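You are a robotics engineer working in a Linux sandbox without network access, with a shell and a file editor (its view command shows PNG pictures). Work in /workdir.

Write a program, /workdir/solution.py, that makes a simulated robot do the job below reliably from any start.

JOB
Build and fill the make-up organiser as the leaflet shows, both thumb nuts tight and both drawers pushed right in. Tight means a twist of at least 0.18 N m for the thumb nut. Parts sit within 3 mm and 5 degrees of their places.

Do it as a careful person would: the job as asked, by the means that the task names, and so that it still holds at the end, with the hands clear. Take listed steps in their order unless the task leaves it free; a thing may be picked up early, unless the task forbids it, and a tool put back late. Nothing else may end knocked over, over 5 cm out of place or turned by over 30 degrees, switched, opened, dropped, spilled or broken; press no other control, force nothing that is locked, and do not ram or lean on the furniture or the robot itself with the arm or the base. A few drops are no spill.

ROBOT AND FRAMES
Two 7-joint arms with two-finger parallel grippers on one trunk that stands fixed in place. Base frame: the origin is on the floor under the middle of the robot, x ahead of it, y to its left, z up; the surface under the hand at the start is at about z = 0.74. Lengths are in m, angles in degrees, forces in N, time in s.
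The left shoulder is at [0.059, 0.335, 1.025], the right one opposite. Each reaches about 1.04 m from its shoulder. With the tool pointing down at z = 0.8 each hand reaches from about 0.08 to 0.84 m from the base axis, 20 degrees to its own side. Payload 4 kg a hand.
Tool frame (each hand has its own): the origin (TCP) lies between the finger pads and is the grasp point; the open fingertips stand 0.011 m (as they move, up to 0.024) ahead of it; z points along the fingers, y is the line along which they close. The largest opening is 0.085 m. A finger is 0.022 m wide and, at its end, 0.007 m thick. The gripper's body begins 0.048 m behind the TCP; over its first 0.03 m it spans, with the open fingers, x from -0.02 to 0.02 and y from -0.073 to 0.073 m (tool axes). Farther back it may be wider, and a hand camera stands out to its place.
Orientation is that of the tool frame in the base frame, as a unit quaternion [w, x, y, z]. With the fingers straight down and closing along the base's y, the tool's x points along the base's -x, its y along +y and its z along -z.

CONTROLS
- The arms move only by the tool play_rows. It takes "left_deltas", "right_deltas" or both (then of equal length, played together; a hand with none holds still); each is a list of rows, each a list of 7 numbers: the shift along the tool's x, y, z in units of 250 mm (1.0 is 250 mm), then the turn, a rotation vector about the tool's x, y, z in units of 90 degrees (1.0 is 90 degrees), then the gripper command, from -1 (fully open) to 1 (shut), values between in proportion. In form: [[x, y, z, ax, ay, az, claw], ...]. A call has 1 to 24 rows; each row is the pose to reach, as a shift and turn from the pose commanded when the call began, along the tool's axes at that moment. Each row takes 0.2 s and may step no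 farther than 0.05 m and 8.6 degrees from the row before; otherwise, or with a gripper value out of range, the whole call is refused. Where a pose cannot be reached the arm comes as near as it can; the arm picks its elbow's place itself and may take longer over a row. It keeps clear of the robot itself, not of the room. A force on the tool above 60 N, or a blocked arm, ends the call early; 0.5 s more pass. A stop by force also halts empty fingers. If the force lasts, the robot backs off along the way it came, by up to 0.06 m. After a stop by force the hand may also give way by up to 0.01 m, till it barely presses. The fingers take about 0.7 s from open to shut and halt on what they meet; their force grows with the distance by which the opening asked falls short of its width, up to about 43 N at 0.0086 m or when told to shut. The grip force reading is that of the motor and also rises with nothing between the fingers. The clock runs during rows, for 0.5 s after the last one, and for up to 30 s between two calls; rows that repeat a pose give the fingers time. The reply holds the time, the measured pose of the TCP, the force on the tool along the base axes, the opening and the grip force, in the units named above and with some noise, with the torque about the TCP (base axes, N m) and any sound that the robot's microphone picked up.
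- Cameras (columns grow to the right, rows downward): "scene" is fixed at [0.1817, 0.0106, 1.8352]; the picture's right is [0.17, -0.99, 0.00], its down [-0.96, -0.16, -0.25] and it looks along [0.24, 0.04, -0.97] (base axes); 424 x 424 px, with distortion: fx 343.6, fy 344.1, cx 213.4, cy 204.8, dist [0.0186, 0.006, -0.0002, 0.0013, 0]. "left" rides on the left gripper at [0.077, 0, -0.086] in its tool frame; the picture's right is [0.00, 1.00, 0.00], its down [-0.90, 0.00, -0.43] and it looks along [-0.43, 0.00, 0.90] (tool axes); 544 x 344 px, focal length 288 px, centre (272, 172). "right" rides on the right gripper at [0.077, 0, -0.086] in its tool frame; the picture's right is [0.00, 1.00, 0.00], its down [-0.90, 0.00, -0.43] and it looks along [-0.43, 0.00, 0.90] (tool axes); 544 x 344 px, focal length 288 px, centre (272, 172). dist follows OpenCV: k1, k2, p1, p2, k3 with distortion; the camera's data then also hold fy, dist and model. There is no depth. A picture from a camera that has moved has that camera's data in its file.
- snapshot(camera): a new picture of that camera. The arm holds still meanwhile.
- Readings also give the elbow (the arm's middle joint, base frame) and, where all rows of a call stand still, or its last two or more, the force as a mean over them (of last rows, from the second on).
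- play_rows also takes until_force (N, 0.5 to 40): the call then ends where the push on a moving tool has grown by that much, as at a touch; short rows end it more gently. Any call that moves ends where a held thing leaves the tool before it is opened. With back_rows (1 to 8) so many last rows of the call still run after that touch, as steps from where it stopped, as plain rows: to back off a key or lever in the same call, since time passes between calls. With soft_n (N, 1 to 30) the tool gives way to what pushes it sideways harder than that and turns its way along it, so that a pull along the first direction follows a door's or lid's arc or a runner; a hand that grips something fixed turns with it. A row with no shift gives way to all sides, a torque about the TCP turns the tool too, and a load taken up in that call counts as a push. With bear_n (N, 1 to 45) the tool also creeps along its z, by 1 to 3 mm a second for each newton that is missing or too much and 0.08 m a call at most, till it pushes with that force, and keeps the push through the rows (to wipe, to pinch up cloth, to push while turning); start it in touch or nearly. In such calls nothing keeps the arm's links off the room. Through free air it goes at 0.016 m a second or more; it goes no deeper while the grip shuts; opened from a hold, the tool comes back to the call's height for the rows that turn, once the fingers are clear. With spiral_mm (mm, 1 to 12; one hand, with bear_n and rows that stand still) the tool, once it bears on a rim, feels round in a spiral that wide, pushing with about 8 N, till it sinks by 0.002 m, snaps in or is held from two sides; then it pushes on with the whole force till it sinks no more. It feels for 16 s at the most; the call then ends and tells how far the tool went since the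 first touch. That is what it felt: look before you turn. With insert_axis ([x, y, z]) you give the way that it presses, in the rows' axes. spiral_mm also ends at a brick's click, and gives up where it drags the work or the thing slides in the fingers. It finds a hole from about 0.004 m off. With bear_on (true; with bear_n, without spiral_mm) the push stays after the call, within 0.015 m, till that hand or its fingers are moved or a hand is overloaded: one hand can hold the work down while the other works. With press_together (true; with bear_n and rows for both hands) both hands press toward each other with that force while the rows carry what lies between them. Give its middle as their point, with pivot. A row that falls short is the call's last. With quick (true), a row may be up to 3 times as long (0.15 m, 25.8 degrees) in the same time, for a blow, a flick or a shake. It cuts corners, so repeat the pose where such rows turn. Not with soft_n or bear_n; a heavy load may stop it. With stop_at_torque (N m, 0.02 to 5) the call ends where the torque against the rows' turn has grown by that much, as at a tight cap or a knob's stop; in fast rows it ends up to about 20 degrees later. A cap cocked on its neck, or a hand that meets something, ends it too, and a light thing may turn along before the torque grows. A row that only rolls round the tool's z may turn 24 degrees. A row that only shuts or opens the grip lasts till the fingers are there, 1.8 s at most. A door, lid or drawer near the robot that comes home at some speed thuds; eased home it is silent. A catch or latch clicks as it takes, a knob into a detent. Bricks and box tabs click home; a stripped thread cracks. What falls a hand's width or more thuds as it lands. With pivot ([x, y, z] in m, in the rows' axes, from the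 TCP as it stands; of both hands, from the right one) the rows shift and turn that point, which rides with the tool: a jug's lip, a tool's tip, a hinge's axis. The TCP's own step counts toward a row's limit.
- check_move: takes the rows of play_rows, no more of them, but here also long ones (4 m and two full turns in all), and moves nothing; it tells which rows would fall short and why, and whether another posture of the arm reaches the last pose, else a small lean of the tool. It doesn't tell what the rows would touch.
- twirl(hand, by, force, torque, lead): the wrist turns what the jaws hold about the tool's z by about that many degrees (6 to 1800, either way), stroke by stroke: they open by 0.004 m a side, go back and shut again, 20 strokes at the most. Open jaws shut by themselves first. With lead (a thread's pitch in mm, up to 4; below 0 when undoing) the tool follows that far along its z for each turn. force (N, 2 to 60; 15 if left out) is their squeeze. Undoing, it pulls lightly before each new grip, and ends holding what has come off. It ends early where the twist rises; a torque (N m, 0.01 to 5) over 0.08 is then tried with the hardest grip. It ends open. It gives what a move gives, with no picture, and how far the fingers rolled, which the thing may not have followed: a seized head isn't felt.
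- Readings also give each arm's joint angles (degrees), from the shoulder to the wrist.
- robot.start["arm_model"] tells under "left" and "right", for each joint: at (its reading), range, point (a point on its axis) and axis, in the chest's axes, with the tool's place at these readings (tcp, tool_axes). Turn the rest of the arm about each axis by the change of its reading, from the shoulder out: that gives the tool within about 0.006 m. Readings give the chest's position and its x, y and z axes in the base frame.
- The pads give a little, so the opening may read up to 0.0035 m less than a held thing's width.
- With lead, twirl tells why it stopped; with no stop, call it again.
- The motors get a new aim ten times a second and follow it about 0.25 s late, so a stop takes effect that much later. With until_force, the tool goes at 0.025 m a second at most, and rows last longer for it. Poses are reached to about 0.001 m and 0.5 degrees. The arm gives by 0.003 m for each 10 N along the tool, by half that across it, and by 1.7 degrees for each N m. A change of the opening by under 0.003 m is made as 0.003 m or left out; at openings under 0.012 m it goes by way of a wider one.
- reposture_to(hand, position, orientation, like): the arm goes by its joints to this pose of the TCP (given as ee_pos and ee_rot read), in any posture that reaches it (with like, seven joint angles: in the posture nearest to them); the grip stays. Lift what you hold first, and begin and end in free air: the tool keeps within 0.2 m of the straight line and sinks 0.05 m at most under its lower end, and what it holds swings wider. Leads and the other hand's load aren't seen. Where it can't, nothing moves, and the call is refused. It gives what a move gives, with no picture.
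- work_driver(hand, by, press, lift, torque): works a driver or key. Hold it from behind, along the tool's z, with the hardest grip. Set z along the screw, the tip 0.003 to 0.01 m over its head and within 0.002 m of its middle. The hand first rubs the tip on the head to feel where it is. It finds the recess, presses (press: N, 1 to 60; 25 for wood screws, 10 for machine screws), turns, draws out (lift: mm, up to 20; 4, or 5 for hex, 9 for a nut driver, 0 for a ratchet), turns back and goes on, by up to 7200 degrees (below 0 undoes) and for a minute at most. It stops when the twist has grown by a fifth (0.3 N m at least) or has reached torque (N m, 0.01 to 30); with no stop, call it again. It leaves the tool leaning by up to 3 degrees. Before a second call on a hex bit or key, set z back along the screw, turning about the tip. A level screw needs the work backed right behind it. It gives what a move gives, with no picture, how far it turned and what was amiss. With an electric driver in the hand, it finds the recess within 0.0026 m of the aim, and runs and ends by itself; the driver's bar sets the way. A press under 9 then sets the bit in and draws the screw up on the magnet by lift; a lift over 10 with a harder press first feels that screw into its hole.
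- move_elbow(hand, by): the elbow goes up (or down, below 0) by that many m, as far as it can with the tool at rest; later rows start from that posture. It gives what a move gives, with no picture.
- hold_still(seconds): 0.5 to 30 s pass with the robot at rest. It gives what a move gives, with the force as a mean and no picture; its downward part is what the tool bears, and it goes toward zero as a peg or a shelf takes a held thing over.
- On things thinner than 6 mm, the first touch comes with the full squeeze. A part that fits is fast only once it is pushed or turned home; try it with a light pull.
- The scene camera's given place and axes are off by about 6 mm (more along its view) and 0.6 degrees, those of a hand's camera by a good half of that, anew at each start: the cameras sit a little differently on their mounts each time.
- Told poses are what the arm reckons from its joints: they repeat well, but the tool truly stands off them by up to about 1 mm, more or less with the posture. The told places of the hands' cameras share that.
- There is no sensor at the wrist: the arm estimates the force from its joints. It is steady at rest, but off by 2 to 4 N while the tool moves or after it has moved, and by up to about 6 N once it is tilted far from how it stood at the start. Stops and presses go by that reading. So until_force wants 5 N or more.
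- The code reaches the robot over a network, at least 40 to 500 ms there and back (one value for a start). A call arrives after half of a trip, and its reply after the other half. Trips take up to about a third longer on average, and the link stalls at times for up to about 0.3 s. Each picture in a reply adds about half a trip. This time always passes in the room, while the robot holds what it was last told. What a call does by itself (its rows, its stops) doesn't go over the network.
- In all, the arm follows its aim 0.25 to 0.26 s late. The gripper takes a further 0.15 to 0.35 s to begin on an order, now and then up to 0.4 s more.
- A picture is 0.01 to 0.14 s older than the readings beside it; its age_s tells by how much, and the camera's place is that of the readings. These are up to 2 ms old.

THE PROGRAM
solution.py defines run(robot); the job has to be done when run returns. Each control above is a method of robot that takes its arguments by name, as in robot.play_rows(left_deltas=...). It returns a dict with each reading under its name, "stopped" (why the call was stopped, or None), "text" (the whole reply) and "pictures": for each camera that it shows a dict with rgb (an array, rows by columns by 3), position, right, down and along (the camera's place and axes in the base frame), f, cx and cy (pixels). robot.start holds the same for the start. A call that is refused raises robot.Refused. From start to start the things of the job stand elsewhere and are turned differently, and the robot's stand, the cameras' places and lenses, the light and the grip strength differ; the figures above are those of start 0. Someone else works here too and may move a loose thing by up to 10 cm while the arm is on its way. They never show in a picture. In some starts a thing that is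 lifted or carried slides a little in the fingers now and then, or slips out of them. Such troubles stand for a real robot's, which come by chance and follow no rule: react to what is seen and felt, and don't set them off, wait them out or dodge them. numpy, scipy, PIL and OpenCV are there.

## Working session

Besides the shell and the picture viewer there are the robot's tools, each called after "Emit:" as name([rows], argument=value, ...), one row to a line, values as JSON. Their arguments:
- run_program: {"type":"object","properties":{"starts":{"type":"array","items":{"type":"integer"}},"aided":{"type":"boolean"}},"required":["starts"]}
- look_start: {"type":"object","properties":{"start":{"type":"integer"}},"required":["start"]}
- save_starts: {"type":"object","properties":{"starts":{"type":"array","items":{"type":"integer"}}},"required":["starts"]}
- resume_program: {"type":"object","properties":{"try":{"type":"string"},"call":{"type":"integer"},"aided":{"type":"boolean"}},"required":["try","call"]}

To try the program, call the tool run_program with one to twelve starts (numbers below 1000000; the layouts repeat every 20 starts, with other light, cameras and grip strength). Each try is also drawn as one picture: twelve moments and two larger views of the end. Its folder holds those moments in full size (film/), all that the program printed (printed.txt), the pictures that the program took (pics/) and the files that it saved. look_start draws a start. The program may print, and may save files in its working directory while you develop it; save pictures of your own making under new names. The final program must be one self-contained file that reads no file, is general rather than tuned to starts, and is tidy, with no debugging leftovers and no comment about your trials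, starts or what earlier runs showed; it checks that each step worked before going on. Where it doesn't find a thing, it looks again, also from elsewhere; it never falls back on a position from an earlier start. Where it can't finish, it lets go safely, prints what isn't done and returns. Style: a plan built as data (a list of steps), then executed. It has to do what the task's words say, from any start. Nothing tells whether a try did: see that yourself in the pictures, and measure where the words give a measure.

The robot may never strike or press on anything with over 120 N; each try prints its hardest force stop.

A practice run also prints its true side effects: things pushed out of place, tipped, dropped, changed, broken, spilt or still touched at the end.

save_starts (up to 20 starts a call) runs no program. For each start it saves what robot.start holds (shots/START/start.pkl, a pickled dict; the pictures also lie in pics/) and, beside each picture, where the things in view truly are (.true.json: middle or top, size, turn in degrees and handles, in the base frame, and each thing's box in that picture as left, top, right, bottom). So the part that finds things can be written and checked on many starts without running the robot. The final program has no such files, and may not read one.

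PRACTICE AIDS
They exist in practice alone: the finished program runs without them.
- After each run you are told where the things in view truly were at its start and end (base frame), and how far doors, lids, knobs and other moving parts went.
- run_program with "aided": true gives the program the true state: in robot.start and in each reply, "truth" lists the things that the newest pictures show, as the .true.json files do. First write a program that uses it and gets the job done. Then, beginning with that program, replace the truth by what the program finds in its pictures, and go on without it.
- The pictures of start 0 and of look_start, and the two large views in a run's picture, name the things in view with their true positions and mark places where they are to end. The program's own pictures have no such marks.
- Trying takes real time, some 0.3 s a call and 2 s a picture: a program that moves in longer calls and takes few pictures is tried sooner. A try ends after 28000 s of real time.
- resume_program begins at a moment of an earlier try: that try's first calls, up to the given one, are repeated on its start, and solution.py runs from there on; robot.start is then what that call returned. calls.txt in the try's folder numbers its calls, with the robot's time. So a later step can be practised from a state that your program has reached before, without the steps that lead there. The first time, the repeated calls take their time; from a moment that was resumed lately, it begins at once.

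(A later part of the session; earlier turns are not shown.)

```bash
cd /workdir && cat src/g_grips.py; sed -n 1,175p src/h_plan.py
```

```text
# ---------------------------------------------------------------- ways to hold the parts

def box_gaps(boxes, poses, others):
    """The least gap between `boxes` at each of the poses and the boxes `others`; below 0 where they overlap."""
    own = poses[:, :3, :3].transpose(0, 2, 1)
    fixed = np.broadcast_to(np.eye(3), own.shape)
    axes = np.concatenate([fixed, own, np.cross(own[:, :, None], fixed[:, None]).reshape(-1, 9, 3)], 1)
    lengths = np.linalg.norm(axes, axis=2, keepdims=True)
    axes = np.where(lengths > 1e-3, axes / (lengths + 1e-9), axes[:, :1]).transpose(0, 2, 1).astype(np.float32)
    turned = own.astype(np.float32) @ axes
    middles = boxes.mean(2) @ turned + poses[:, None, :3, 3] @ axes
    halves = np.ptp(boxes, axis=2) / 2 @ np.abs(turned)
    gaps = np.abs(middles[:, :, None] - (others.mean(2) @ axes)[:, None])
    gaps -= halves[:, :, None] + (np.ptp(others, axis=2) / 2 @ np.abs(axes))[:, None]
    return gaps.max(3).min((1, 2))


def separation(shape, poses, other, pose, enough=0.04):
    """How far a shape at each of the poses stays from another; exact only up to `enough`."""
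    poses = inv(pose) @ poses
    gaps = np.linalg.norm(np.maximum(np.abs(poses[:, :3, :3] @ shape.middle + poses[:, :3, 3] - other.middle)
                                     - (other.high - other.middle), 0), axis=1) - shape.radius
    for boxes, others in ((shape.bounds, other.bounds), (shape.boxes, other.bounds), (shape.boxes, other.boxes)):
        near = gaps < enough
        if near.any():
            gaps[near] = box_gaps(boxes, poses[near], others)
    return gaps


class Grip(NamedTuple):
    """The tool's pose in a part's frame, the width held and the opening around it (mm), and how poor a hold it is."""
    pose: np.ndarray
    width: int
    opening: int
    cost: float


class Pinch(NamedTuple):
    """A family of grips: the fingers lean from `ahead` about the closing direction, and their tips pass a spot by a depth."""
    closing: np.ndarray
    width: int
    opening: int
    cost: float
    leans: Sequence
    spots: list
    ahead: np.ndarray = -UP


@lru_cache(None)
def grips_of(kind):
    found = []
    for closing, width, opening, cost, leans, spots, ahead in pinches(kind):
        for lean in leans:
            along = Rotation.from_rotvec(np.radians(lean) * closing).apply(unit(ahead - ahead @ closing * closing))
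            for side in (1, -1):
                axes = np.c_[np.cross(side * closing, along), side * closing, along]
                poses = np.array([frame(np.array(spot) * MM + along * (depth * MM - fingertip(width * MM)), axes)
                                  for spot, depth in spots])
                fitting = np.flatnonzero(separation(gripper_shape(opening), poses, SHAPES[kind], np.eye(4)) > 0.0012)
                found += [Grip(poses[index], width, opening, cost + 0.25 * index + blindness(SHAPES[kind], poses[index], width))
                          for index in fitting[:2]]
    return found


def blindness(shape, tool, width):
    """A cost for a grip in which the hand's own camera sees little of the part."""
    camera = tool @ CAMERA_MOUNT
    across, down, depth = apply(inv(camera), shape.points).T
    shown = (np.abs(across) < 0.9 * depth) & (np.abs(down) < 0.57 * depth)
    shown &= ~hidden(shape.points, camera[:3, 3], [(shape, np.eye(4), -0.0002), (gripper_shape(width, False), tool, 0.0008)])
    levers = np.linalg.norm(shape.points - tool[:3, 3], axis=1)
    return 2 * np.exp(-levers[shown].sum() / levers.sum() / 0.06)


@lru_cache(None)
def pushes_of(kind):
    """Poses in which the shut fingers touch a drawer's knob from the front."""
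    found = []
    for roll, pitch, spin in product((-40, -20, -10, 0, 10, 20, 40), (-16, -13, *range(-10, 61, 10)), (90, -90)):
        axes = rot("y", roll) @ rot("x", pitch) @ rot("z", spin) @ rot("y", 180)
        tip = np.array([0, -DRAWER[1] / 2 - KNOB_LENGTH, KNOB_Z]) * MM
        start = frame(tip + axes[:, 2] * (7 * MM * np.cos(np.radians(1.5 * pitch)) - fingertip(0)), axes)
        poses = moved([start] * 150, np.outer(np.arange(150), (0, -0.2 * MM, 0)))
        touching = np.flatnonzero(separation(gripper_shape(0), poses, SHAPES[kind], np.eye(4)) < 0)
        found.append(Grip(poses[touching[-1]], 0, 0, abs(roll) / 40 + abs(pitch) / 20))
    return found


def edge_pinches(closing, normal, width, spots):
    """Pinches across a sheet that lies flat, or with one of the two edges raised."""
    return [Pinch(closing * np.cos(roll) + normal * np.sin(roll), round(width * np.cos(roll) + SHEET * abs(np.sin(roll))),
                  min(width + 15, 85), 3 + 5 * abs(roll), (0, 180), [(spot, 1 + width / 2 * abs(np.sin(roll)))], -normal)
            for roll in np.radians(range(-30, 31, 3)) for spot in spots]


def pinches(kind):
    """The pinches that suit a part; the dear ones are for a part that has tumbled."""
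    x, y, z = np.eye(3)
    upper, around = range(-60, 61, 10), range(-180, 180, 30)
    if kind == "wall":
        return [Pinch(x, 5, 20, 0, upper, [((0, 28, 58), 14), ((0, 28, 63), 11)]),
                *(Pinch(x, 5, 20, 0.3, upper, [((0, along, 58), 14)]) for along in (48, 8)),
                Pinch(x, 5, 20, 1, upper, [((0, -36, 28), 12)]),
                *(Pinch(x, 5, 20, 2.5, around, [((0, *spot), 5)]) for spot in ((-48, 20), (50, 16), (0, 12))),
                *edge_pinches(z, x, 52, [(0, -33, 18.8)]), *edge_pinches(z, x, 75, [(0, 7, 37.5), (0, 53, 37.5)]),
                *edge_pinches(y, x, 64, [(0, 30, 54)])]
    if kind in ("mirror", "divider"):
        middle = [(0, 160), (-25, 152), (25, 152)] if kind == "mirror" else [(0, 58)]
        rim = list(product((-108, -22, 22, 108), (12,))) + [(-130, 58), (130, 58)] + [(-43, 123), (43, 123)] * (kind == "mirror")
        return [*(Pinch(y, 5, 20, 0, upper, [((along, 0, height), 15)]) for along, height in middle),
                *(Pinch(y, 5, 20, abs(along) / 100, upper, [((along, 0, 58), 14)]) for along in (-100, -86, -72, 72, 86, 100)),
                *(Pinch(y, 5, 20, 3, around, [((along, 0, height), 5)]) for along, height in rim),
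                *edge_pinches(z, y, 75, [(along, 0, 37.5) for along in (-20, 20, -72, 72, -105, 105)])]
    if kind == "deck":
        return [*(Pinch(y, 57, 68, 0, range(-50, 51, 10), [((end, 0, 2.5), 9), ((end, 0, 2.5), 5)]) for end in (-160, 160)),
                *edge_pinches(y, z, 57, [(along, 0, 2.5) for along in (0, -100, 100, -155, 155)])]
    if kind == "nut":
        return [*(Pinch(rot("z", yaw) @ x, 26, 42, 0, (0, 180), [((0, 0, 6.5), 3.5)]) for yaw in range(0, 180, 15)),
                *(Pinch(rot("z", yaw) @ x, 26, 42, 2, (-20, 20, -160, 160), [((0, 0, 8), 2.5)]) for yaw in range(0, 180, 30)),
                Pinch(z, 13, 28, 2, around, [((0, 0, 6.5), 5)], x)]
    if kind == "drawer":
        knob = [((0, out, KNOB_Z), depth) for out, depth in ((-38, 8), (-40, 8), (-42, 8), (-44, 7), (-46, 6), (-49, 5))]
        return [*(Pinch(rot("y", roll) @ x, 15, 32, abs(roll) / 60, range(-75, 76, 15), knob) for roll in range(-45, 46, 15)),
                Pinch(y, 3, 18, 1.5, upper, [((0, 27.7, 27), 10)]),
                *(Pinch(x, 3, 16, 1.5, upper, [((side, -12.5, 28), 10), ((side, -9, 28), 10), ((side, 0, 27), 10)])
                  for side in (-38.2, 38.2)),
                Pinch(x, 15, 32, 2, (150, 180, 210), knob), Pinch(x, 79, 85, 4, around, [((0, 10, 19), 0)]),
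                *(Pinch(y, 58, 72, 3, around, [((along, 0, 19), 2)]) for along in (-25, 25)),
                *(Pinch(z, 38, 52, 3, around, [((*spot, 19), 8)], y) for spot in ((-30, 8), (30, 8), (0, 20)))]
    if kind == "cup":
        return [*(Pinch(y, 36, 50, abs(along) / 60, upper, [((along, 0, 88), 10), ((along, 0, 91), 7)]) for along in (-18, 0, 18)),
                *(Pinch(x, 3, 16, 1, upper, [((side, 0, 88), 10), ((side, 0, 92), 7)]) for side in (-37.7, 37.7)),
                Pinch(x, 78, 85, 1.5, upper, [((0, 0, 88), 10), ((0, 0, 91), 7)]),
                *(Pinch(y, 36, 50, 3, around, [((along, 0, height), 8)]) for along in (-24, 24) for height in (15, 45)),
                *(Pinch(x, 78, 85, 4, around, [((0, 0, height), 2)]) for height in (15, 45, 75))]
    return [*(Pinch(closing, 18, 32, 0, upper, [((0, 0, 74), 10), ((0, 0, 75), 7)]) for closing in (x, y)),
            *(Pinch(closing, 18, 32, 1, (-90, -72, -60, 60, 72, 90), [((0, 0, height), 1.5)])
              for closing in (x, y) for height in (70, 25)),
            *(Pinch(closing, 18, 32, 2, (-150, -120, 120, 150, 180), [((0, 0, 12), 4)]) for closing in (x, y))]


def symmetries(kind):
    """The turns that leave a part as it was."""
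    count = {"divider": 2, "deck": 2, "cup": 2, "lipstick": 4, "nut": 24}.get(kind, 1)
    return [turn("z", 360 * index / count) for index in range(count)]


# ---------------------------------------------------------------- planning moves

ROOMY = 0.025
BACK = 0.05
LIFT = np.array([0 * UP, 0.03 * UP])
TRUNK = Shape([[(-300, 150), (-450, 450), (0, 1150)]])
TABLE_TOP = Shape([[(0, 1500), (-1500, 1500), (-700, 0)]])


class Berth(NamedTuple):
    """A pose for a part, and the shifts that lead from there out into free air."""
    pose: np.ndarray
    way: np.ndarray

    def shifts(self):
        return np.vstack([self.way[:1]] + [np.linspace(a, b, 3)[1:] for a, b in zip(self.way, self.way[1:])])


class Meeting(NamedTuple):
    """A pose in the air at which the other hand takes a part over, and its grip."""
    pose: np.ndarray
    grip: Grip


@lru_cache(None)
def limb_shape(length):
    return Shape([[span(0, 100), span(0, 100), (-length / MM - 30, 50)]])


def other_hand(hand):
    return HANDS[1 - HANDS.index(hand)]


def cheapest(costs, count):
    """The indices of the least finite costs."""
    order = np.argsort(costs, axis=None, kind="stable")[:count]
    return [np.unravel_index(index, costs.shape) for index in order if np.isfinite(costs.flat[index])]


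class Planner:
    """Tells which poses and ways are free, from the things known and the arms' build."""

    def __init__(self, start, things):
        self.things = things
        self.arms = {hand: Kinematics(start, hand) for hand in HANDS}
        self.ignored, self.failed_grips = [], []
        self.area = None

    def obstacles(self, moving=None):
        return [(thing.shape, thing.placed()) for thing in self.things
                if thing.holder not in HANDS and thing is not moving and thing not in self.ignored]

    def clearance(self, shape, poses, obstacles):
        gaps = np.full(len(poses), 0.04)
        for other, pose in obstacles + [(TABLE_TOP, shift(z=TABLE)), (TRUNK, np.eye(4))]:
            gaps = np.minimum(gaps, separation(shape, poses, other, pose))
        return gaps

    def room(self, hand, tools):
        """The least room of the joints (degrees) at each of the poses, whatever the stack's shape."""
        arm = self.arms[hand]
        return arm.room(arm.solve(tools.reshape(-1, 4, 4))).reshape(tools.shape[:-2])

    def limbs(self, hand, tools):
        """The forearm's and the upper arm's shapes and poses."""
        arm = self.arms[hand]
        elbows, wrists = arm.bones(arm.solve(tools))
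        limbs = []
        for start, end, length in ((elbows, wrists, arm.fore), (arm.shoulder, elbows, arm.upper)):
            along = unit(end - start)
            across = unit(np.cross(along, (0.01, 0.02, 1)))
            poses = np.tile(np.eye(4), (len(tools), 1, 1))
            poses[:, :3, :3], poses[:, :3, 3] = np.stack([across, np.cross(along, across), along], 2), end
            limbs.append((limb_shape(length), poses))
        return limbs

    def hand_clearance(self, hand, tools, opening, obstacles):
        """How far the gripper and the forearm stay from everything at each of these poses."""
        gaps = self.clearance(gripper_shape(opening), tools, obstacles)
        forearm, poses = self.limbs(hand, tools)[0]
        for other, pose in obstacles:
            gaps = np.minimum(gaps, separation(forearm, poses, other, pose))
        return gaps

    def arm_clearance(self, hand, tools, load, other):
        """How far an arm and its load stay from the other arm, which is given as (tool pose, load)."""
        def bodies(name, poses, held):
            return (self.limbs(name, poses) + [(gripper_shape(60), poses)]
                    + ([(held.shape, poses @ held.pose)] if held else []))
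        theirs = bodies(other_hand(hand), other[0][None], other[1])
        return np.min([separation(shape, poses, their, pose[0], 0.1)
                       for shape, poses in bodies(hand, tools, load) for their, pose in theirs], 0)

    def is_blocked(self, thing, berth):
        """Whether another loose part lies in a thing's way to its berth."""
        poses = np.array([moved(berth.pose, step) for step in berth.shifts()])
        return any(separation(thing.shape, poses, other.shape, other.pose).min() < 0 for other in self.things
                   if other.holder is None and other.kind in PARTS and other not in [thing] + self.ignored)

    def rate(self, hand, thing, grips, berth):
        """The cost of each grip on a part that comes to a berth or leaves it; inf where it can't be done."""
        tools = berth.pose @ np.array([grip.pose for grip in grips])
        carried = np.stack([moved(tools, step) for step in berth.shifts()], 1)
        emptied = np.stack([carried[:, 0] @ shift(z=-back) for back in (0, BACK / 2, BACK)], 1)
        room = self.room(hand, np.concatenate([carried, emptied], 1)).min(1)
        gaps, obstacles = np.where((room > 0) & (tools[:, 2, 2] < -0.25), 0.04, -1), self.obstacles(thing)
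        for stack, sizes in ((emptied, [grip.opening for grip in grips]), (carried, [grip.width for grip in grips])):
            for size in set(sizes):
                some = (gaps > 0.0012) & (np.array(sizes) == size)
                if some.any():
                    least = self.hand_clearance(hand, stack[some].reshape(-1, 4, 4), size, obstacles)
                    gaps[some] = np.minimum(gaps[some], least.reshape(some.sum(), -1).min(1))
        costs = (np.array([grip.cost for grip in grips]) / 2 + 3 * (1 + tools[:, 2, 2]) - 1.5 * self.arms[hand].sign * tools[:, 1, 3]
                 + 1.5 * np.exp(-np.maximum(room, 0) / 10) + np.exp(-np.maximum(gaps, 0) / 0.004))
        for failed in [berth.pose @ grip.pose for other, grip in self.failed_grips if other is thing]:
            costs += np.linalg.norm((tools - failed)[:, :3] @ (0.04, 0, -0.06, 1), axis=1) < 0.018
        return np.where(gaps > 0.0012, costs, np.inf)

    def rate_takings(self, hand, thing, grips):
        """The costs of picking a part up; they are higher where other things hide a small part from the hand's camera."""
        pose = thing.placed()
        cameras = pose @ np.array([grip.pose for grip in grips]) @ shift(z=-BACK) @ CAMERA_MOUNT
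        blind = hidden(cameras[:, :3, 3], apply(pose, thing.shape.middle), [(*pair, 0.005) for pair in self.obstacles(thing)])
        return self.rate(hand, thing, grips, Berth(pose, LIFT)) + 1.5 * blind * (thing.kind in STANDERS)

    def rate_seatings(self, hand, thing, grips, berth):
        """Costs by symmetry of the part (rows) and grip (columns). A nut is turned, so the tool must stand upright on it."""
        turned = [grip._replace(pose=symmetry @ grip.pose) for symmetry in symmetries(thing.kind) for grip in grips]
        costs = self.rate(hand, thing, turned, berth).reshape(-1, len(grips))
        askew = [thing.kind == "nut" and grip.pose[2, 2] > -0.985 for grip in grips]
        return np.where(np.logical_or(askew, self.is_blocked(thing, berth)), np.inf, costs)

    def route(self, hand, start, spin, goal, opening, load=None, other=None, moving=None, effort=0):
        """Rows that lead from one tool pose to another through free air, or None.

        The hand leaves and arrives along straight lines; between those its joints move evenly.
        Where that finds no roomy way, up to `effort` ways that bulge out at random are tried.
        """
        arm, obstacles = self.arms[hand], self.obstacles(moving)

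        def clearance(tools):
            gaps = self.hand_clearance(hand, tools, opening, obstacles)
            if load:
                gaps = np.minimum(gaps, self.clearance(load.shape, tools @ load.pose, obstacles))
            if other:
                gaps = np.minimum(gaps, self.arm_clearance(hand, tools, load, other) * 0.5)
            return gaps

        def lowness(pose):
            """A cost for crossing the table so low that a thing that was moved meanwhile could be in the way."""
            lowest = apply(pose @ load.pose, load.shape.corners)[:, 2].min() if load else np.inf
            crossing = np.linalg.norm((goal - start)[:2, 3]) > 0.1
            return 0.2 * (crossing and min(lowest, pose[2, 3] - 0.025) < TABLE + 0.105)

        def exits(pose):
            inward = unit((arm.shoulder - pose[:3, 3]) * (1, 1, 0))
            least = min(clearance(pose[None])[0] - 0.0005, 0.008)
            found = [(lowness(pose), np.zeros((0, 4, 4)), pose)] if least >= 0.008 else []
            back, slant = -pose[:3, 2], unit(UP + inward)
            for first, second in ((UP, UP), (back, UP), (UP, slant), (unit(2 * UP + inward),) * 2, (back, slant),
                                  (unit(UP + 2 * inward), slant), (back, back)):
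                line = moved([pose] * 11, np.cumsum([0.02 * first] * 3 + [0.03 * second] * 8, 0))
                gaps, room = clearance(line), arm.room(arm.solve(line) * (1, 1, 1, 1, 1, 0))
                good = np.cumprod((gaps >= least) & (room > -3))
                found += [(0.03 * index + 0.001 * len(found) + lowness(line[index]), line[:index + 1], line[index])
                          for index in (1, 2, 4, 6, 8, 10) if good[index] and gaps[index] > 0.012]
            return found

        pairs = sorted(product(exits(start), exits(goal)), key=lambda pair: pair[0][0] + pair[1][0])
        random, best = np.random.default_rng(0), (0.008, None)
        courses = [(pair, np.zeros(6)) for pair in pairs[:6] + pairs[6::max(len(pairs) // 30, 1)] + pairs[-3:]]
        courses += [(pairs[random.integers(len(pairs))], random.normal(0, (10, 8, 8, 15, 10, 30)) * index / effort * 2)
                    for index in range(effort if pairs else 0)]
```

```bash
cd /workdir && sed -n 176,330p src/h_plan.py; cat src/f_find.py
```

```text
        for ((_, out, first), (_, back, last)), bulge in courses:
            ends = arm.solve(np.array([first, last]))
            ends[0, 5] = spin + wrap(ends[0, 5] - spin)

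            def joints(shares):
                return ends[0] + np.outer(shares, ends[1] - ends[0]) + np.outer(np.sin(np.pi * shares), bulge)

            if bulge.any() and best[0] > 0.016:
                break
            if arm.room(joints(np.linspace(0, 1, 9))).min() < min(arm.room(ends).min() - 1, 5):
                continue
            fine = arm.forward(joints(np.linspace(0, 1, 40)))
            steps = np.maximum(np.linalg.norm(np.diff(fine[:, :3, 3], axis=0), axis=1) / 0.04,
                               Rotation.from_matrix((inv(fine[:-1]) @ fine[1:])[:, :3, :3]).magnitude() / np.radians(7.2))
            travel = np.r_[0, np.cumsum(steps)]
            shares = np.interp(np.linspace(0, travel[-1], 2 * int(travel[-1]) + 3), travel, np.linspace(0, 1, 40))
            middle = arm.forward(joints(shares))
            gaps = clearance(middle)
            away = np.linalg.norm(middle[:, None, :3, 3] - middle[[0, -1], :3, 3], axis=2)
            least = (gaps + np.maximum(ROOMY + 0.002 - gaps[[0, -1]] - 0.3 * away, 0).max(1)).min()
            if least > best[0] and gaps.min() > 0.006:
                best = (least, np.concatenate([out, middle[2::2], back[-2::-1], [goal]]))
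            if best[0] >= ROOMY:
                break
        return best[1]

    def can_carry(self, hand, thing, grip, start, goal):
        """Whether a part can be carried from one pose to another in this grip."""
        start, goal = start @ grip.pose, goal @ grip.pose
        spin = self.arms[hand].solve(start[None])[0, 5]
        return self.route(hand, start, spin, goal, grip.width, Thing(thing.kind, inv(grip.pose)), moving=thing) is not None

    def twist(self, hand, starts, goals):
        """A cost for how far the wrist has to spin between tool poses."""
        spins = [self.arms[hand].solve(poses.reshape(-1, 4, 4))[:, 5].reshape(poses.shape[:-2]) for poses in (starts, goals)]
        return np.abs(spins[1] - spins[0]) / 250

    def seating(self, hand, thing, grip, start, berth):
        """The berth, turned so that a part held in this grip can be brought there from `start`, or None."""
        goals = berth.pose @ np.array(symmetries(thing.kind))
        costs = self.rate_seatings(hand, thing, [grip], berth)[:, 0] + self.twist(hand, start @ grip.pose, goals @ grip.pose)
        for index, in cheapest(costs, 3):
            if self.can_carry(hand, thing, grip, start, moved(goals[index], berth.way[-1])):
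                return Berth(goals[index], berth.way)
        return None

    def good_grips(self, hand, thing, berth, count):
        grips = grips_of(thing.kind)
        return [grips[index] for index, in cheapest(self.rate_seatings(hand, thing, grips, berth).min(0), count)]

    def spot(self, hand, thing, grip, start, takers, shunned=None):
        """A free berth on the table for a held part, from which one of the takers (hand, grip) can fetch it."""
        grid = np.array(list(product(np.arange(0.2, 0.8, 0.025), np.arange(-0.6, 0.6, 0.025))))
        grid = grid[[cv2.pointPolygonTest(self.area, (x, y), True) > thing.shape.radius / 2 for x, y in grid]]
        if shunned is not None:
            grid = grid[np.linalg.norm(grid[:, None] - shunned[:, :2], axis=2).min(1) > 0.16]
        poses = np.array([flat(x, y, TABLE, yaw) for x, y in grid for yaw in range(0, 360, 30)]).reshape(-1, 4, 4)
        gaps = np.min([separation(thing.shape, poses, *pair) for pair in self.obstacles(thing)], 0)
        poses, gaps = poses[gaps > 0.012], np.minimum(gaps[gaps > 0.012], 0.04)
        if not len(poses) or not takers:
            return None
        rooms = np.array([self.room(name, poses @ other.pose) for name, other in takers])
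        rooms = np.minimum(np.minimum(rooms, self.room(hand, poses @ grip.pose)), 25)
        costs = -rooms / 25 - gaps / 0.03 + np.linalg.norm(poses[:, :3, 3] - start[:3, 3], axis=1)
        costs = np.where(rooms > 3, costs + 0.05 * np.arange(len(takers))[:, None], np.inf)
        for index, in cheapest(costs.min(0), 60):
            berth, (name, other) = Berth(poses[index], LIFT), takers[costs[:, index].argmin()]
            if (np.isfinite(self.rate(hand, thing, [grip], berth) + self.rate(name, thing, [other], berth))[0]
                    and self.can_carry(hand, thing, grip, start, moved(berth.pose, LIFT[-1]))):
                return berth
        return None

    def meeting(self, hand, thing, grip, start, offered):
        """A meeting at which the other hand takes a held part over in one of the offered grips, or None."""
        taker, obstacles = other_hand(hand), self.obstacles(thing)
        turns = np.concatenate([euler("zx", *np.array(list(product(range(0, 360, 15), (0, 90, -90)))).T),
                                Rotation.random(200, random_state=0).as_matrix()])
        poses = np.array([frame(place, rotation) for rotation in turns
                          for place in product((0.38, 0.48), (-0.1, 0, 0.1), (1.0, 1.08))]) @ shift(*-thing.shape.middle)
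        poses = poses[np.min([self.room(hand, poses @ grip.pose @ shift(z=-back)) for back in (0, BACK)], 0) > 5]
        backs = np.array([shift(z=-back) for back in (0, BACK / 2, BACK)])
        apart_by = np.array([min(separation(gripper_shape(other.opening), other.pose @ backs, gripper_shape(grip.opening),
                                            grip.pose @ back).min() for back in backs) for other in offered])
        shut_by = np.array([separation(gripper_shape(other.width), other.pose[None], gripper_shape(grip.width), grip.pose)[0]
                            for other in offered])
        costs = np.where((apart_by > 0.008) & (shut_by > 0.0015), 0.02 * np.arange(len(offered)) - 50 * np.minimum(apart_by, 0.04), np.inf)
        for index, in cheapest(costs, 6) if len(poses) else []:
            given, taken = poses @ grip.pose, poses @ offered[index].pose
            rooms = np.minimum(self.room(hand, given), self.room(taker, taken[:, None] @ backs).min(1))
            costs = np.where(rooms > 5, given[:, 2, 2] + taken[:, 2, 2] - np.minimum(rooms, 25) / 25, np.inf)
            for which, in cheapest(costs, 60):
                limbs = [self.limbs(name, tools[which][None]) for name, tools in ((hand, given), (taker, taken))]
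                if (min(separation(*first, second[0], second[1][0], 0.1)[0] for first, second in product(*limbs)) > 0.06
                        and self.hand_clearance(taker, taken[which] @ backs, offered[index].opening, obstacles).min() > 0.03
                        and self.clearance(thing.shape, poses[which][None], obstacles)[0] > 0.03
                        and self.can_carry(hand, thing, grip, start, poses[which])):
                    return Meeting(poses[which], offered[index])
        return None

    def detour(self, hand, thing, grip, start, offers):
        """Where a held part goes so as to change its grip for one of the offers (hand: grips), or None."""
        if thing.kind in STANDERS:
            berth = self.spot(hand, thing, grip, start, [(name, other) for name in HANDS for other in offers[name][:12]])
            if berth:
                return berth
        return self.meeting(hand, thing, grip, start, offers[other_hand(hand)]) if offers[other_hand(hand)] else None

    def offers(self, thing, berth):
        return {hand: self.good_grips(hand, thing, berth, 80) for hand in HANDS}

    def fetching(self, things, berth):
        """Which hand is to pick up which of the things, and in which grip, for it to get to the berth; or None."""
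        grips, goals = grips_of(things[0].kind), berth.pose @ np.array(symmetries(things[0].kind))
        held = np.array([grip.pose for grip in grips])
        takes = np.array([[self.rate_takings(hand, thing, grips) for hand in HANDS] for thing in things])
        puts = np.array([self.rate_seatings(hand, things[0], grips, berth) for hand in HANDS])
        twists = np.array([[self.twist(hand, thing.placed() @ held, goals[:, None] @ held) for hand in HANDS] for thing in things])
        for which, side, index in cheapest((takes[:, :, None] + puts + twists).min(2), 12):
            thing, hand = things[which], HANDS[side]
            if self.seating(hand, thing, grips[index], moved(thing.placed(), LIFT[-1]), berth):
                return hand, thing, grips[index]
        offers = self.offers(things[0], berth)
        for side in HANDS:
            if things[0].kind not in STANDERS and not offers[other_hand(side)]:
                takes[:, HANDS.index(side)] = np.inf
        candidates = cheapest(takes, 200)
        for which, side, index in candidates[:4] + candidates[4::5] if any(offers.values()) else []:
            thing, hand = things[which], HANDS[side]
            if self.detour(hand, thing, grips[index], moved(thing.placed(), LIFT[-1]), offers):
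                return hand, thing, grips[index]
        return None

    def viewpoints(self, hand, target, distances, tilts, others=()):
        """Free tool poses from which the camera has the target a little above its picture's middle."""
        distance, tilt, azimuth, roll = np.array(list(product(distances, tilts, range(0, 360, 30), range(0, 360, 45)))).T
        cameras = np.tile(np.eye(4), (len(roll), 1, 1))
        cameras[:, :3, :3] = euler("ZYZ", azimuth, 180 - tilt, roll)
        cameras[:, :3, 3] = target - distance[:, None] * cameras[:, :3, 2]
        tools = cameras @ turn("x", -8) @ inv(CAMERA_MOUNT)
        tools = tools[(self.room(hand, tools) > 10) & (tools[:, 2, 2] < -0.1)]
        if len(tools):
            tools = tools[self.hand_clearance(hand, tools, 85, self.obstacles()) > 0.03]
        for other in others:
            if len(tools):
                tools = tools[self.arm_clearance(hand, tools, None, other) > 0.06]
        return tools


# ---------------------------------------------------------------- finding parts on the table

# Ranges of hue (degrees), saturation and brightness, all against the table's grey.
COLOURS = {"pine": ((55, 75), (0.11, 0.40), (1.0, 9)), "oak": ((52, 72), (0.14, 0.42), (0.35, 1.7)),
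           "cherry": ((41, 57), (0.12, 0.38), (0.7, 9)), "pink": ((5, 43), (0.07, 0.32), (0.5, 9)),
           "green": ((140, 215), (0.04, 0.4), (0.3, 9)), "purple": ((262, 318), (0.06, 0.5), (0.2, 9)),
           "gold": ((60, 95), (0.15, 0.8), (0.3, 9)), "red": ((15, 37), (0.30, 2), (0.5, 9)),
           "orange": ((43, 60), (0.28, 0.8), (0.6, 9)), "white": ((-20, 380), (-1, 0.11), (1.3, 9)),
           "black": ((-20, 380), (-1, 0.2), (-1, 0.72))}
GOLD_END = 0.030
SHADOWY = 0.25


def within(values, limits, softness):
    return np.clip(np.minimum(values - limits[0], limits[1] - values) / softness + 0.5, 0, 1)


def silhouette(view, pose, shape, mask, near=0.02):
    """Clear the mask where a shape stands in the view."""
    for box in shape.boxes:
        local = apply(inv(view.camera()) @ pose, np.stack(np.meshgrid(*box), -1).reshape(-1, 3))
        ahead, behind = local[local[:, 2] > near], local[local[:, 2] <= near]
        cuts = [a + (b - a) * (a[2] - near) / (a[2] - b[2]) for a in ahead for b in behind]
        if len(ahead):
            corners = np.round(view.pixels(np.vstack([ahead] + cuts))).astype(np.int32)
            cv2.fillConvexPoly(mask, cv2.convexHull(corners), 0)


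class Evidence:
    """What a view tells about things that aren't known yet: colours and edges where nothing known stands."""

    def __init__(self, view, known):
        self.view = view
        self.open = np.ones(view.rgb.shape[:2], np.uint8)
        for hand in HANDS:
            silhouette(view, view.tools[hand], view.grippers[hand], self.open)
        for thing in known:
            silhouette(view, thing.placed(view.tools), thing.shape, self.open)
        self.open = cv2.erode(self.open, np.ones((5, 5)), borderValue=0)
        pixels = view.smooth[::4, ::4].reshape(-1, 3) + 1
        level = pixels.mean(1)
        greys = pixels[(np.abs(pixels / level[:, None] - 1).max(1) < 0.2) & (level > 50) & (level < 170)]
        red, green, blue = np.moveaxis(view.smooth / (np.median(greys, 0) if len(greys) else 95.0), 2, 0)
        across, up = red - green, (red + green - 2 * blue) / np.sqrt(3)
        self.hue = np.degrees(np.arctan2(up, across)) % 360
        self.saturation = np.hypot(across, up) / (red + green + blue + 0.1)
        self.brightness = np.maximum(np.maximum(red, green), blue)
        tone = np.sqrt(view.smooth + 15)
        along_x, along_y = (cv2.Sobel(tone, cv2.CV_32F, *order) / 8 for order in ((1, 0), (0, 1)))
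        self.tensor = cv2.GaussianBlur(np.dstack([(along_x ** 2).sum(2), (along_x * along_y).sum(2),
                                                  (along_y ** 2).sum(2)]), (0, 0), 1.0)

    def likeness(self, colour):
        hue, saturation, brightness = COLOURS[colour]
        around = 1
        if colour == "black":
            around = np.where(self.open, np.minimum(self.brightness, 1.2), 0.85).astype(np.float32)
            around = cv2.morphologyEx(around, cv2.MORPH_CLOSE, np.ones((25, 25))) + 0.01
        return (within(self.hue, hue, 6) * within(self.saturation, saturation, 0.04)
                * within(self.brightness / around, brightness, 0.2) * self.open).astype(np.float32)


def paints(thing, count, random):
    """Points on a thing, and the colour of each."""
    points = thing.shape.surface(0.004)
    if thing.kind == "wall" and thing.holder:
        points = points[points[:, 2] > np.where(points[:, 1] < -0.002, DECK_Z - 1, WALL_TOP - 1) * MM]
    if thing.kind == "leaflet":
        points = points[(points[:, 1] == 0) & (points[:, 2] < 0.12)]
    gold = (thing.kind == "lipstick") & (points[:, 2] < GOLD_END)
    gold |= (thing.kind == "drawer") & (points[:, 1] < -DRAWER[1] / 2 * MM - 0.004)
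    chance = np.where(gold, 0.25 / max(gold.sum(), 1), 0.75 / (~gold).sum())
    drawn = random.choice(len(points), count, p=chance / chance.sum())
    return points[drawn], np.where(gold[drawn], "gold", thing.colour)


class Template:
    """A thing and its riders at rest on the table: coloured points, edge points and a ring around them.

    Its places are rows of x, y, yaw, the height of its lowest point, and tilts about x and y (m and radians).
    """

    def __init__(self, thing, riders, rest, random):
        family = [(thing, rest)] + [(rider, rest @ rider.pose) for rider in riders]
        painted = [paints(member, 64 // len(family), random) if member.colour else (np.zeros((0, 3)), [])
                   for member, _ in family]
        self.points = np.vstack([apply(pose, points) for (_, pose), (points, _) in zip(family, painted)])
        self.colours = np.concatenate([colours for _, colours in painted])
        edges = np.vstack([np.c_[apply(pose, member.shape.points), member.shape.tangents @ pose[:3, :3].T]
                           for member, pose in family])
        edges = edges[random.choice(len(edges), 80)]
        self.edges, self.tangents = edges[:, :3], edges[:, 3:]
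        corners = np.vstack([apply(pose, member.shape.surface(0.02)) for member, pose in family])
        self.low, self.high = corners.min(0), corners.max(0)
        low, high = self.low - 0.012, self.high + 0.012
        self.reach = np.linalg.norm(high[:2] - low[:2]) / 2
        self.ring = np.array([(*(low + (high - low) * share)[:2], 0) for t in np.arange(6) / 6
                              for share in ((t, 0, 0), (1, t, 0), (1 - t, 1, 0), (0, 1 - t, 0))])

    def poses(self, places):
        poses = np.tile(np.eye(4), (len(places), 1, 1))
        poses[:, :3, :3] = Rotation.from_euler("zxy", places[:, (2, 4, 5)]).as_matrix()
        lowest = np.minimum(poses[:, 2, :3] * self.low, poses[:, 2, :3] * self.high).sum(1) - self.low[2]
        poses[:, :3, 3] = np.c_[places[:, :2], TABLE + np.abs(places[:, 3]) - lowest]
        return poses

    def rate(self, places, layers, edges):
        """How well the template fits at each place."""
        poses = self.poses(places)
        sums, weights = np.zeros((3, len(places))), np.zeros((3, len(places)))
        for evidence, likeness in layers:
            view, known = evidence.view, evidence.open.astype(np.float32)
            relative = (inv(view.camera()) @ poses)[:, :3].astype(np.float32)
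            origins = relative[:, :, 3]
            near = view.inside(view.pixels(origins), -view.focal * self.reach / np.maximum(origins[:, 2:], 0.05))
            if not near.any():
                continue
            relative = relative[near]

            def seen(points):
                local = relative @ np.c_[points, np.ones(len(points))].T.astype(np.float32)
                return view.pixels(local.transpose(0, 2, 1)).astype(np.float32)

            def read(image, pixels):
                return cv2.remap(image, pixels, None, cv2.INTER_LINEAR)

            inner, ring = seen(self.points), seen(self.ring)
            ring[self.shadowed(-np.einsum("nij,ni->nj", relative[:, :, :3], relative[:, :, 3]))] = -9
            for colour, image in likeness.items():
                sums[0, near] += read(image, inner[:, self.colours == colour]).sum(1) / len(self.points)
            sums[1, near] += np.max([read(image, ring) * (SHADOWY if colour == "black" else 1)
                                     for colour, image in likeness.items()], 0).mean(1)
            weights[0, near] += read(known, inner).mean(1)
            weights[1, near] += read(known, ring).mean(1)
            if edges:
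                at = seen(self.edges)
                dx, dy = np.moveaxis(unit(seen(self.edges + 0.001 * self.tangents) - at), 2, 0)
                xx, xy, yy = np.moveaxis(read(evidence.tensor, at), 2, 0)
                across = xx * dy * dy - 2 * xy * dx * dy + yy * dx * dx
                counted = read(known, at)
                sums[2, near] += (np.maximum(2 * across - xx - yy, 0) / (xx + yy + 0.03) * counted).mean(1)
                weights[2, near] += counted.mean(1)
        colour, spill, edge = sums / (weights + [[0.8], [0.05], [0.4]])
        return (colour - spill) * (0.2 + edge if edges else 1)

    def shadowed(self, eyes):
        """Which of the ring's points the thing itself may hide from each eye."""
        ray = eyes[:, None, :2] - self.ring[:, :2] + 1e-9
        first, second = ((side[:2] - self.ring[:, :2]) / ray for side in (self.low, self.high))
        enter, leave = np.minimum(first, second).max(2), np.maximum(first, second).min(2)
        return (leave > np.maximum(enter, 0)) & (enter < self.high[2] / eyes[:, 2:])

    def guesses(self, layers, count, tumbled, random):
        """Places at which some point of the template lies on a pixel of its colour."""
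        places = []
        for evidence, likeness in layers:
            camera = evidence.view.camera()
            for colour, image in likeness.items():
                blobs = (image > 0.4).astype(np.uint8)
                _, labels, sizes, _ = cv2.connectedComponentsWithStats(blobs)
                rows, columns = np.nonzero(blobs & (sizes[labels, 4] > 8))
                if not len(rows):
                    continue
                chance = sizes[labels[rows, columns], 4] ** -0.6
                drawn = random.choice(len(rows), count // len(layers) // len(likeness), p=chance / chance.sum())
                rays = np.c_[(np.c_[columns, rows][drawn] - evidence.view.centre) / evidence.view.focal, np.ones(len(drawn))]
                rays = rays @ camera[:3, :3].T
                drafts = random.normal(0, 1, (len(drawn), 6)) * (0, 0, 100, *np.multiply(tumbled, (0.03, 0.9, 0.9)))
                points = np.c_[random.choice(self.points[self.colours == colour], len(drawn)), np.ones(len(drawn))]
                points = np.einsum("nij,nj->ni", self.poses(drafts), points)
                hits = camera[:3, 3] + rays * (points[:, 2:3] - camera[2, 3]) / np.minimum(rays[:, 2:], -0.05)
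                places.append(np.c_[hits[:, :2] - points[:, :2], drafts[:, 2:]])
        return np.vstack(places + [np.zeros((0, 6))])

    def search(self, layers, allowed, tumbled, random):
        """The likeliest poses with their ratings, found by scattering ever less around the best so far."""
        places = self.guesses(layers, 40000, tumbled, random)
        places = random.permutation(places[allowed(places)])[:8000]
        if not len(places):
            return []
        scale = np.array([1, 1, 1 / self.reach, 1, 1.5 / self.reach, 1.5 / self.reach])
        stages = 24 if tumbled else 10
        for stage, scatter in enumerate(np.geomspace(0.25 * self.reach, 0.001, stages)):
            ratings, best = self.rate(places, layers, stage >= 0.2 * stages), []
            ratings[~allowed(places)] = -1
            while len(best) < (40 if stage < 0.4 * stages else 10) and ratings.max() > -1:
                best.append((ratings.max(), places[ratings.argmax()]))
                away = places - best[-1][1]
                away[:, 2] = wrap(away[:, 2], 2 * np.pi)
                ratings[np.linalg.norm(away / scale, axis=1) < 0.004 + 0.2 * self.reach] = -1
            places = np.array([place for _, place in best])
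            young = np.repeat(places, 50 if tumbled else 25, 0)
            young += random.normal(0, scatter, young.shape) * scale * (1, 1, 1, tumbled, tumbled, tumbled)
            places = np.vstack([places, places + (0, 0, np.pi, 0, 0, 0), young])
        return [(rating, self.poses(place[None])[0]) for rating, place in best]


def rests_of(kind):
    """The ways in which a thing may stand or lie on the table, its usual one first."""
    turns = {"wall": [("y", 90), ("y", -90)], "mirror": [("x", 90), ("x", -90)], "divider": [("x", 90)],
             "nut": [("x", 0), ("x", 180), ("x", 90)], "lipstick": [("x", 0), ("x", 90)], "cup": [("x", 0), ("x", 90), ("y", 90)],
             "drawer": [("x", 0), ("x", 180), ("x", -90), ("y", 90), ("y", -90)]}.get(kind, [("x", 0)])
    corners = [apply(turn(*each), SHAPES[kind].corners) for each in turns]
    rests = [shift(*-points.mean(0)[:2], -points[:, 2].min()) @ turn(*each) for each, points in zip(turns, corners)]
    return {"base": [at(0, 0, BASE_TOP)], "deck": [at(0, 0, 11)] + rests, "leaflet": [turn("x", -28)]}.get(kind, rests)


def vacant(points, things):
    """Which of these places on the table (x, y) aren't taken by one of the things."""
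    free = np.ones(len(points), bool)
    for thing in things:
        local = apply(inv(thing.placed()), np.c_[points, np.full(len(points), TABLE + 0.01)])
        free &= ~((local[:, :2] > thing.shape.low[:2] - 0.006) & (local[:, :2] < thing.shape.high[:2] + 0.006)
                  & (np.abs(local[:, 2:]) < 0.2)).all(1)
    return free


def locate(thing, riders, rests, views, known, allowed, tumbled=False, seed=0):
    """Put a thing where the views show it best. Gives how sure that is: colour rating and share of edges.

    A tumbled thing may lie tilted, and on top of others.
    """
    random = np.random.default_rng(seed)
    masks = [other for other in known if not tumbled or other.kind == "leaflet" or other.colour == thing.colour]
    evidences = [Evidence(view, masks) for view in views]
    colours = {"gold", *(member.colour for member in [thing] + riders)}
    likeness = [{colour: evidence.likeness(colour) for colour in colours} for evidence in evidences]
    standing = [other for other in known if other.holder is None and not tumbled]
    options = []
    for rest in rests:
        template = Template(thing, riders, rest, random)
        layers = [(evidence, {colour: images[colour] for colour in sorted(set(template.colours))})
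                  for evidence, images in zip(evidences, likeness)]
        found = template.search(layers, lambda places: allowed(places) & vacant(places[:, :2], standing), tumbled, random)
        options += [(rating * (1 if rest is rests[0] else 0.8), pose @ rest) for rating, pose in found]
    options.sort(key=lambda option: -option[0])
    results = [(0.0, 0.0, thing.pose)]
    for rating, pose in options[:6]:
        if rating > 0.5 * options[0][0] > 0:
            thing.holder, thing.pose = None, pose
            share = fit({thing: TUMBLED if tumbled else STANDING}, views, known + [thing] + riders, (4, 2.5, 1.5), riders=riders)[thing]
            results.append((rating, share, thing.pose))
    rating, share, thing.pose = max(results, key=lambda result: result[0] * min(result[1], 0.75) ** 3)
    return rating, share


def relocate(thing, riders, last, views, known, allowed):
    """Find a thing that was last known at a pose: there or straight below, else on the table, else on top of others.

    Tells whether it was found.
    """
    scene, rests = known + [thing] + riders, rests_of(thing.kind)
    height = apply(last, thing.shape.corners)[:, 2].min() - TABLE if thing.kind in PARTS else 0
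    starts = nearby(last) + [moved(last, -depth * UP) for depth in np.arange(0.003, height + 0.002, 0.003)]
    starts.sort(key=lambda start: -edge_share(thing, start, views, scene, 3))
    share = best_fit(thing, starts[:9], JOLTED if height > 0.003 else SLID, views, scene, riders=riders)
    outcomes = [(share * in_sight(thing, views, scene) - 0.1, thing.pose)]
    log("   below", round(share, 2), md(inv(last) @ thing.pose))  #dbg
    for seed, tumbled in enumerate([False] + [thing.kind in PARTS] * 4):
        if max(share for share, _ in outcomes) < 0.72:
            rating, share = locate(thing, riders, rests, views, known, allowed, tumbled, seed)
            outcomes.append((share * (rating > 0.17) - 0.08 * tumbled, thing.pose))
            log("   located", tumbled, round(rating, 2), round(share, 2), md(thing.pose))  #dbg
    share, thing.pose = max(outcomes, key=lambda outcome: outcome[0])
    return share > 0.55


def mouth_votes(tub, views, scene):
    """Above 0 where views show a bright rim at a tub's mouth or none at its bottom; below 0 where they show the opposite."""
    (width, depth, height), votes = TUBS[tub.kind], 0
    for view, (level, sign) in product(views, ((height, 1), (0, -1))):
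        pose, eye = tub.placed(view.tools), view.camera()[:3, 3]
        rim, inside = (apply(pose, MM * np.vstack([np.linspace(*side, 10) for side in level_loop(
            0, 0, width - 2 * inset, depth - 2 * inset, level, 7 - inset)])) for inset in (1.3, 5.5))
        facing = sign * unit(eye - rim.mean(0)) @ pose[:3, 2]
        shown = view.inside(view.project(rim)) & ~hidden(inside, eye, view.blockers(scene, tub))
        if facing > 0.3 and shown.mean() > 0.4:
            tones = [np.log(sample(view.smooth, view.project(points[shown])).sum(1) + 30) for points in (rim, inside)]
            log("   mouth", sign, round(facing, 2), round(np.linalg.norm(eye - rim.mean(0)), 2), round(sign * pose[2, 2], 1), np.percentile(tones[0] - tones[1], (25, 50, 75)))  #dbg
            votes += sign * facing ** 2 * np.clip(np.median(tones[0] - tones[1]) - 0.1, -0.2, 0.2)
    return votes


def upturn(tub):
    """The change of pose that swaps a tub's mouth and bottom."""
    return shift(z=tub.shape.high[2]) @ turn("y", 180)
```

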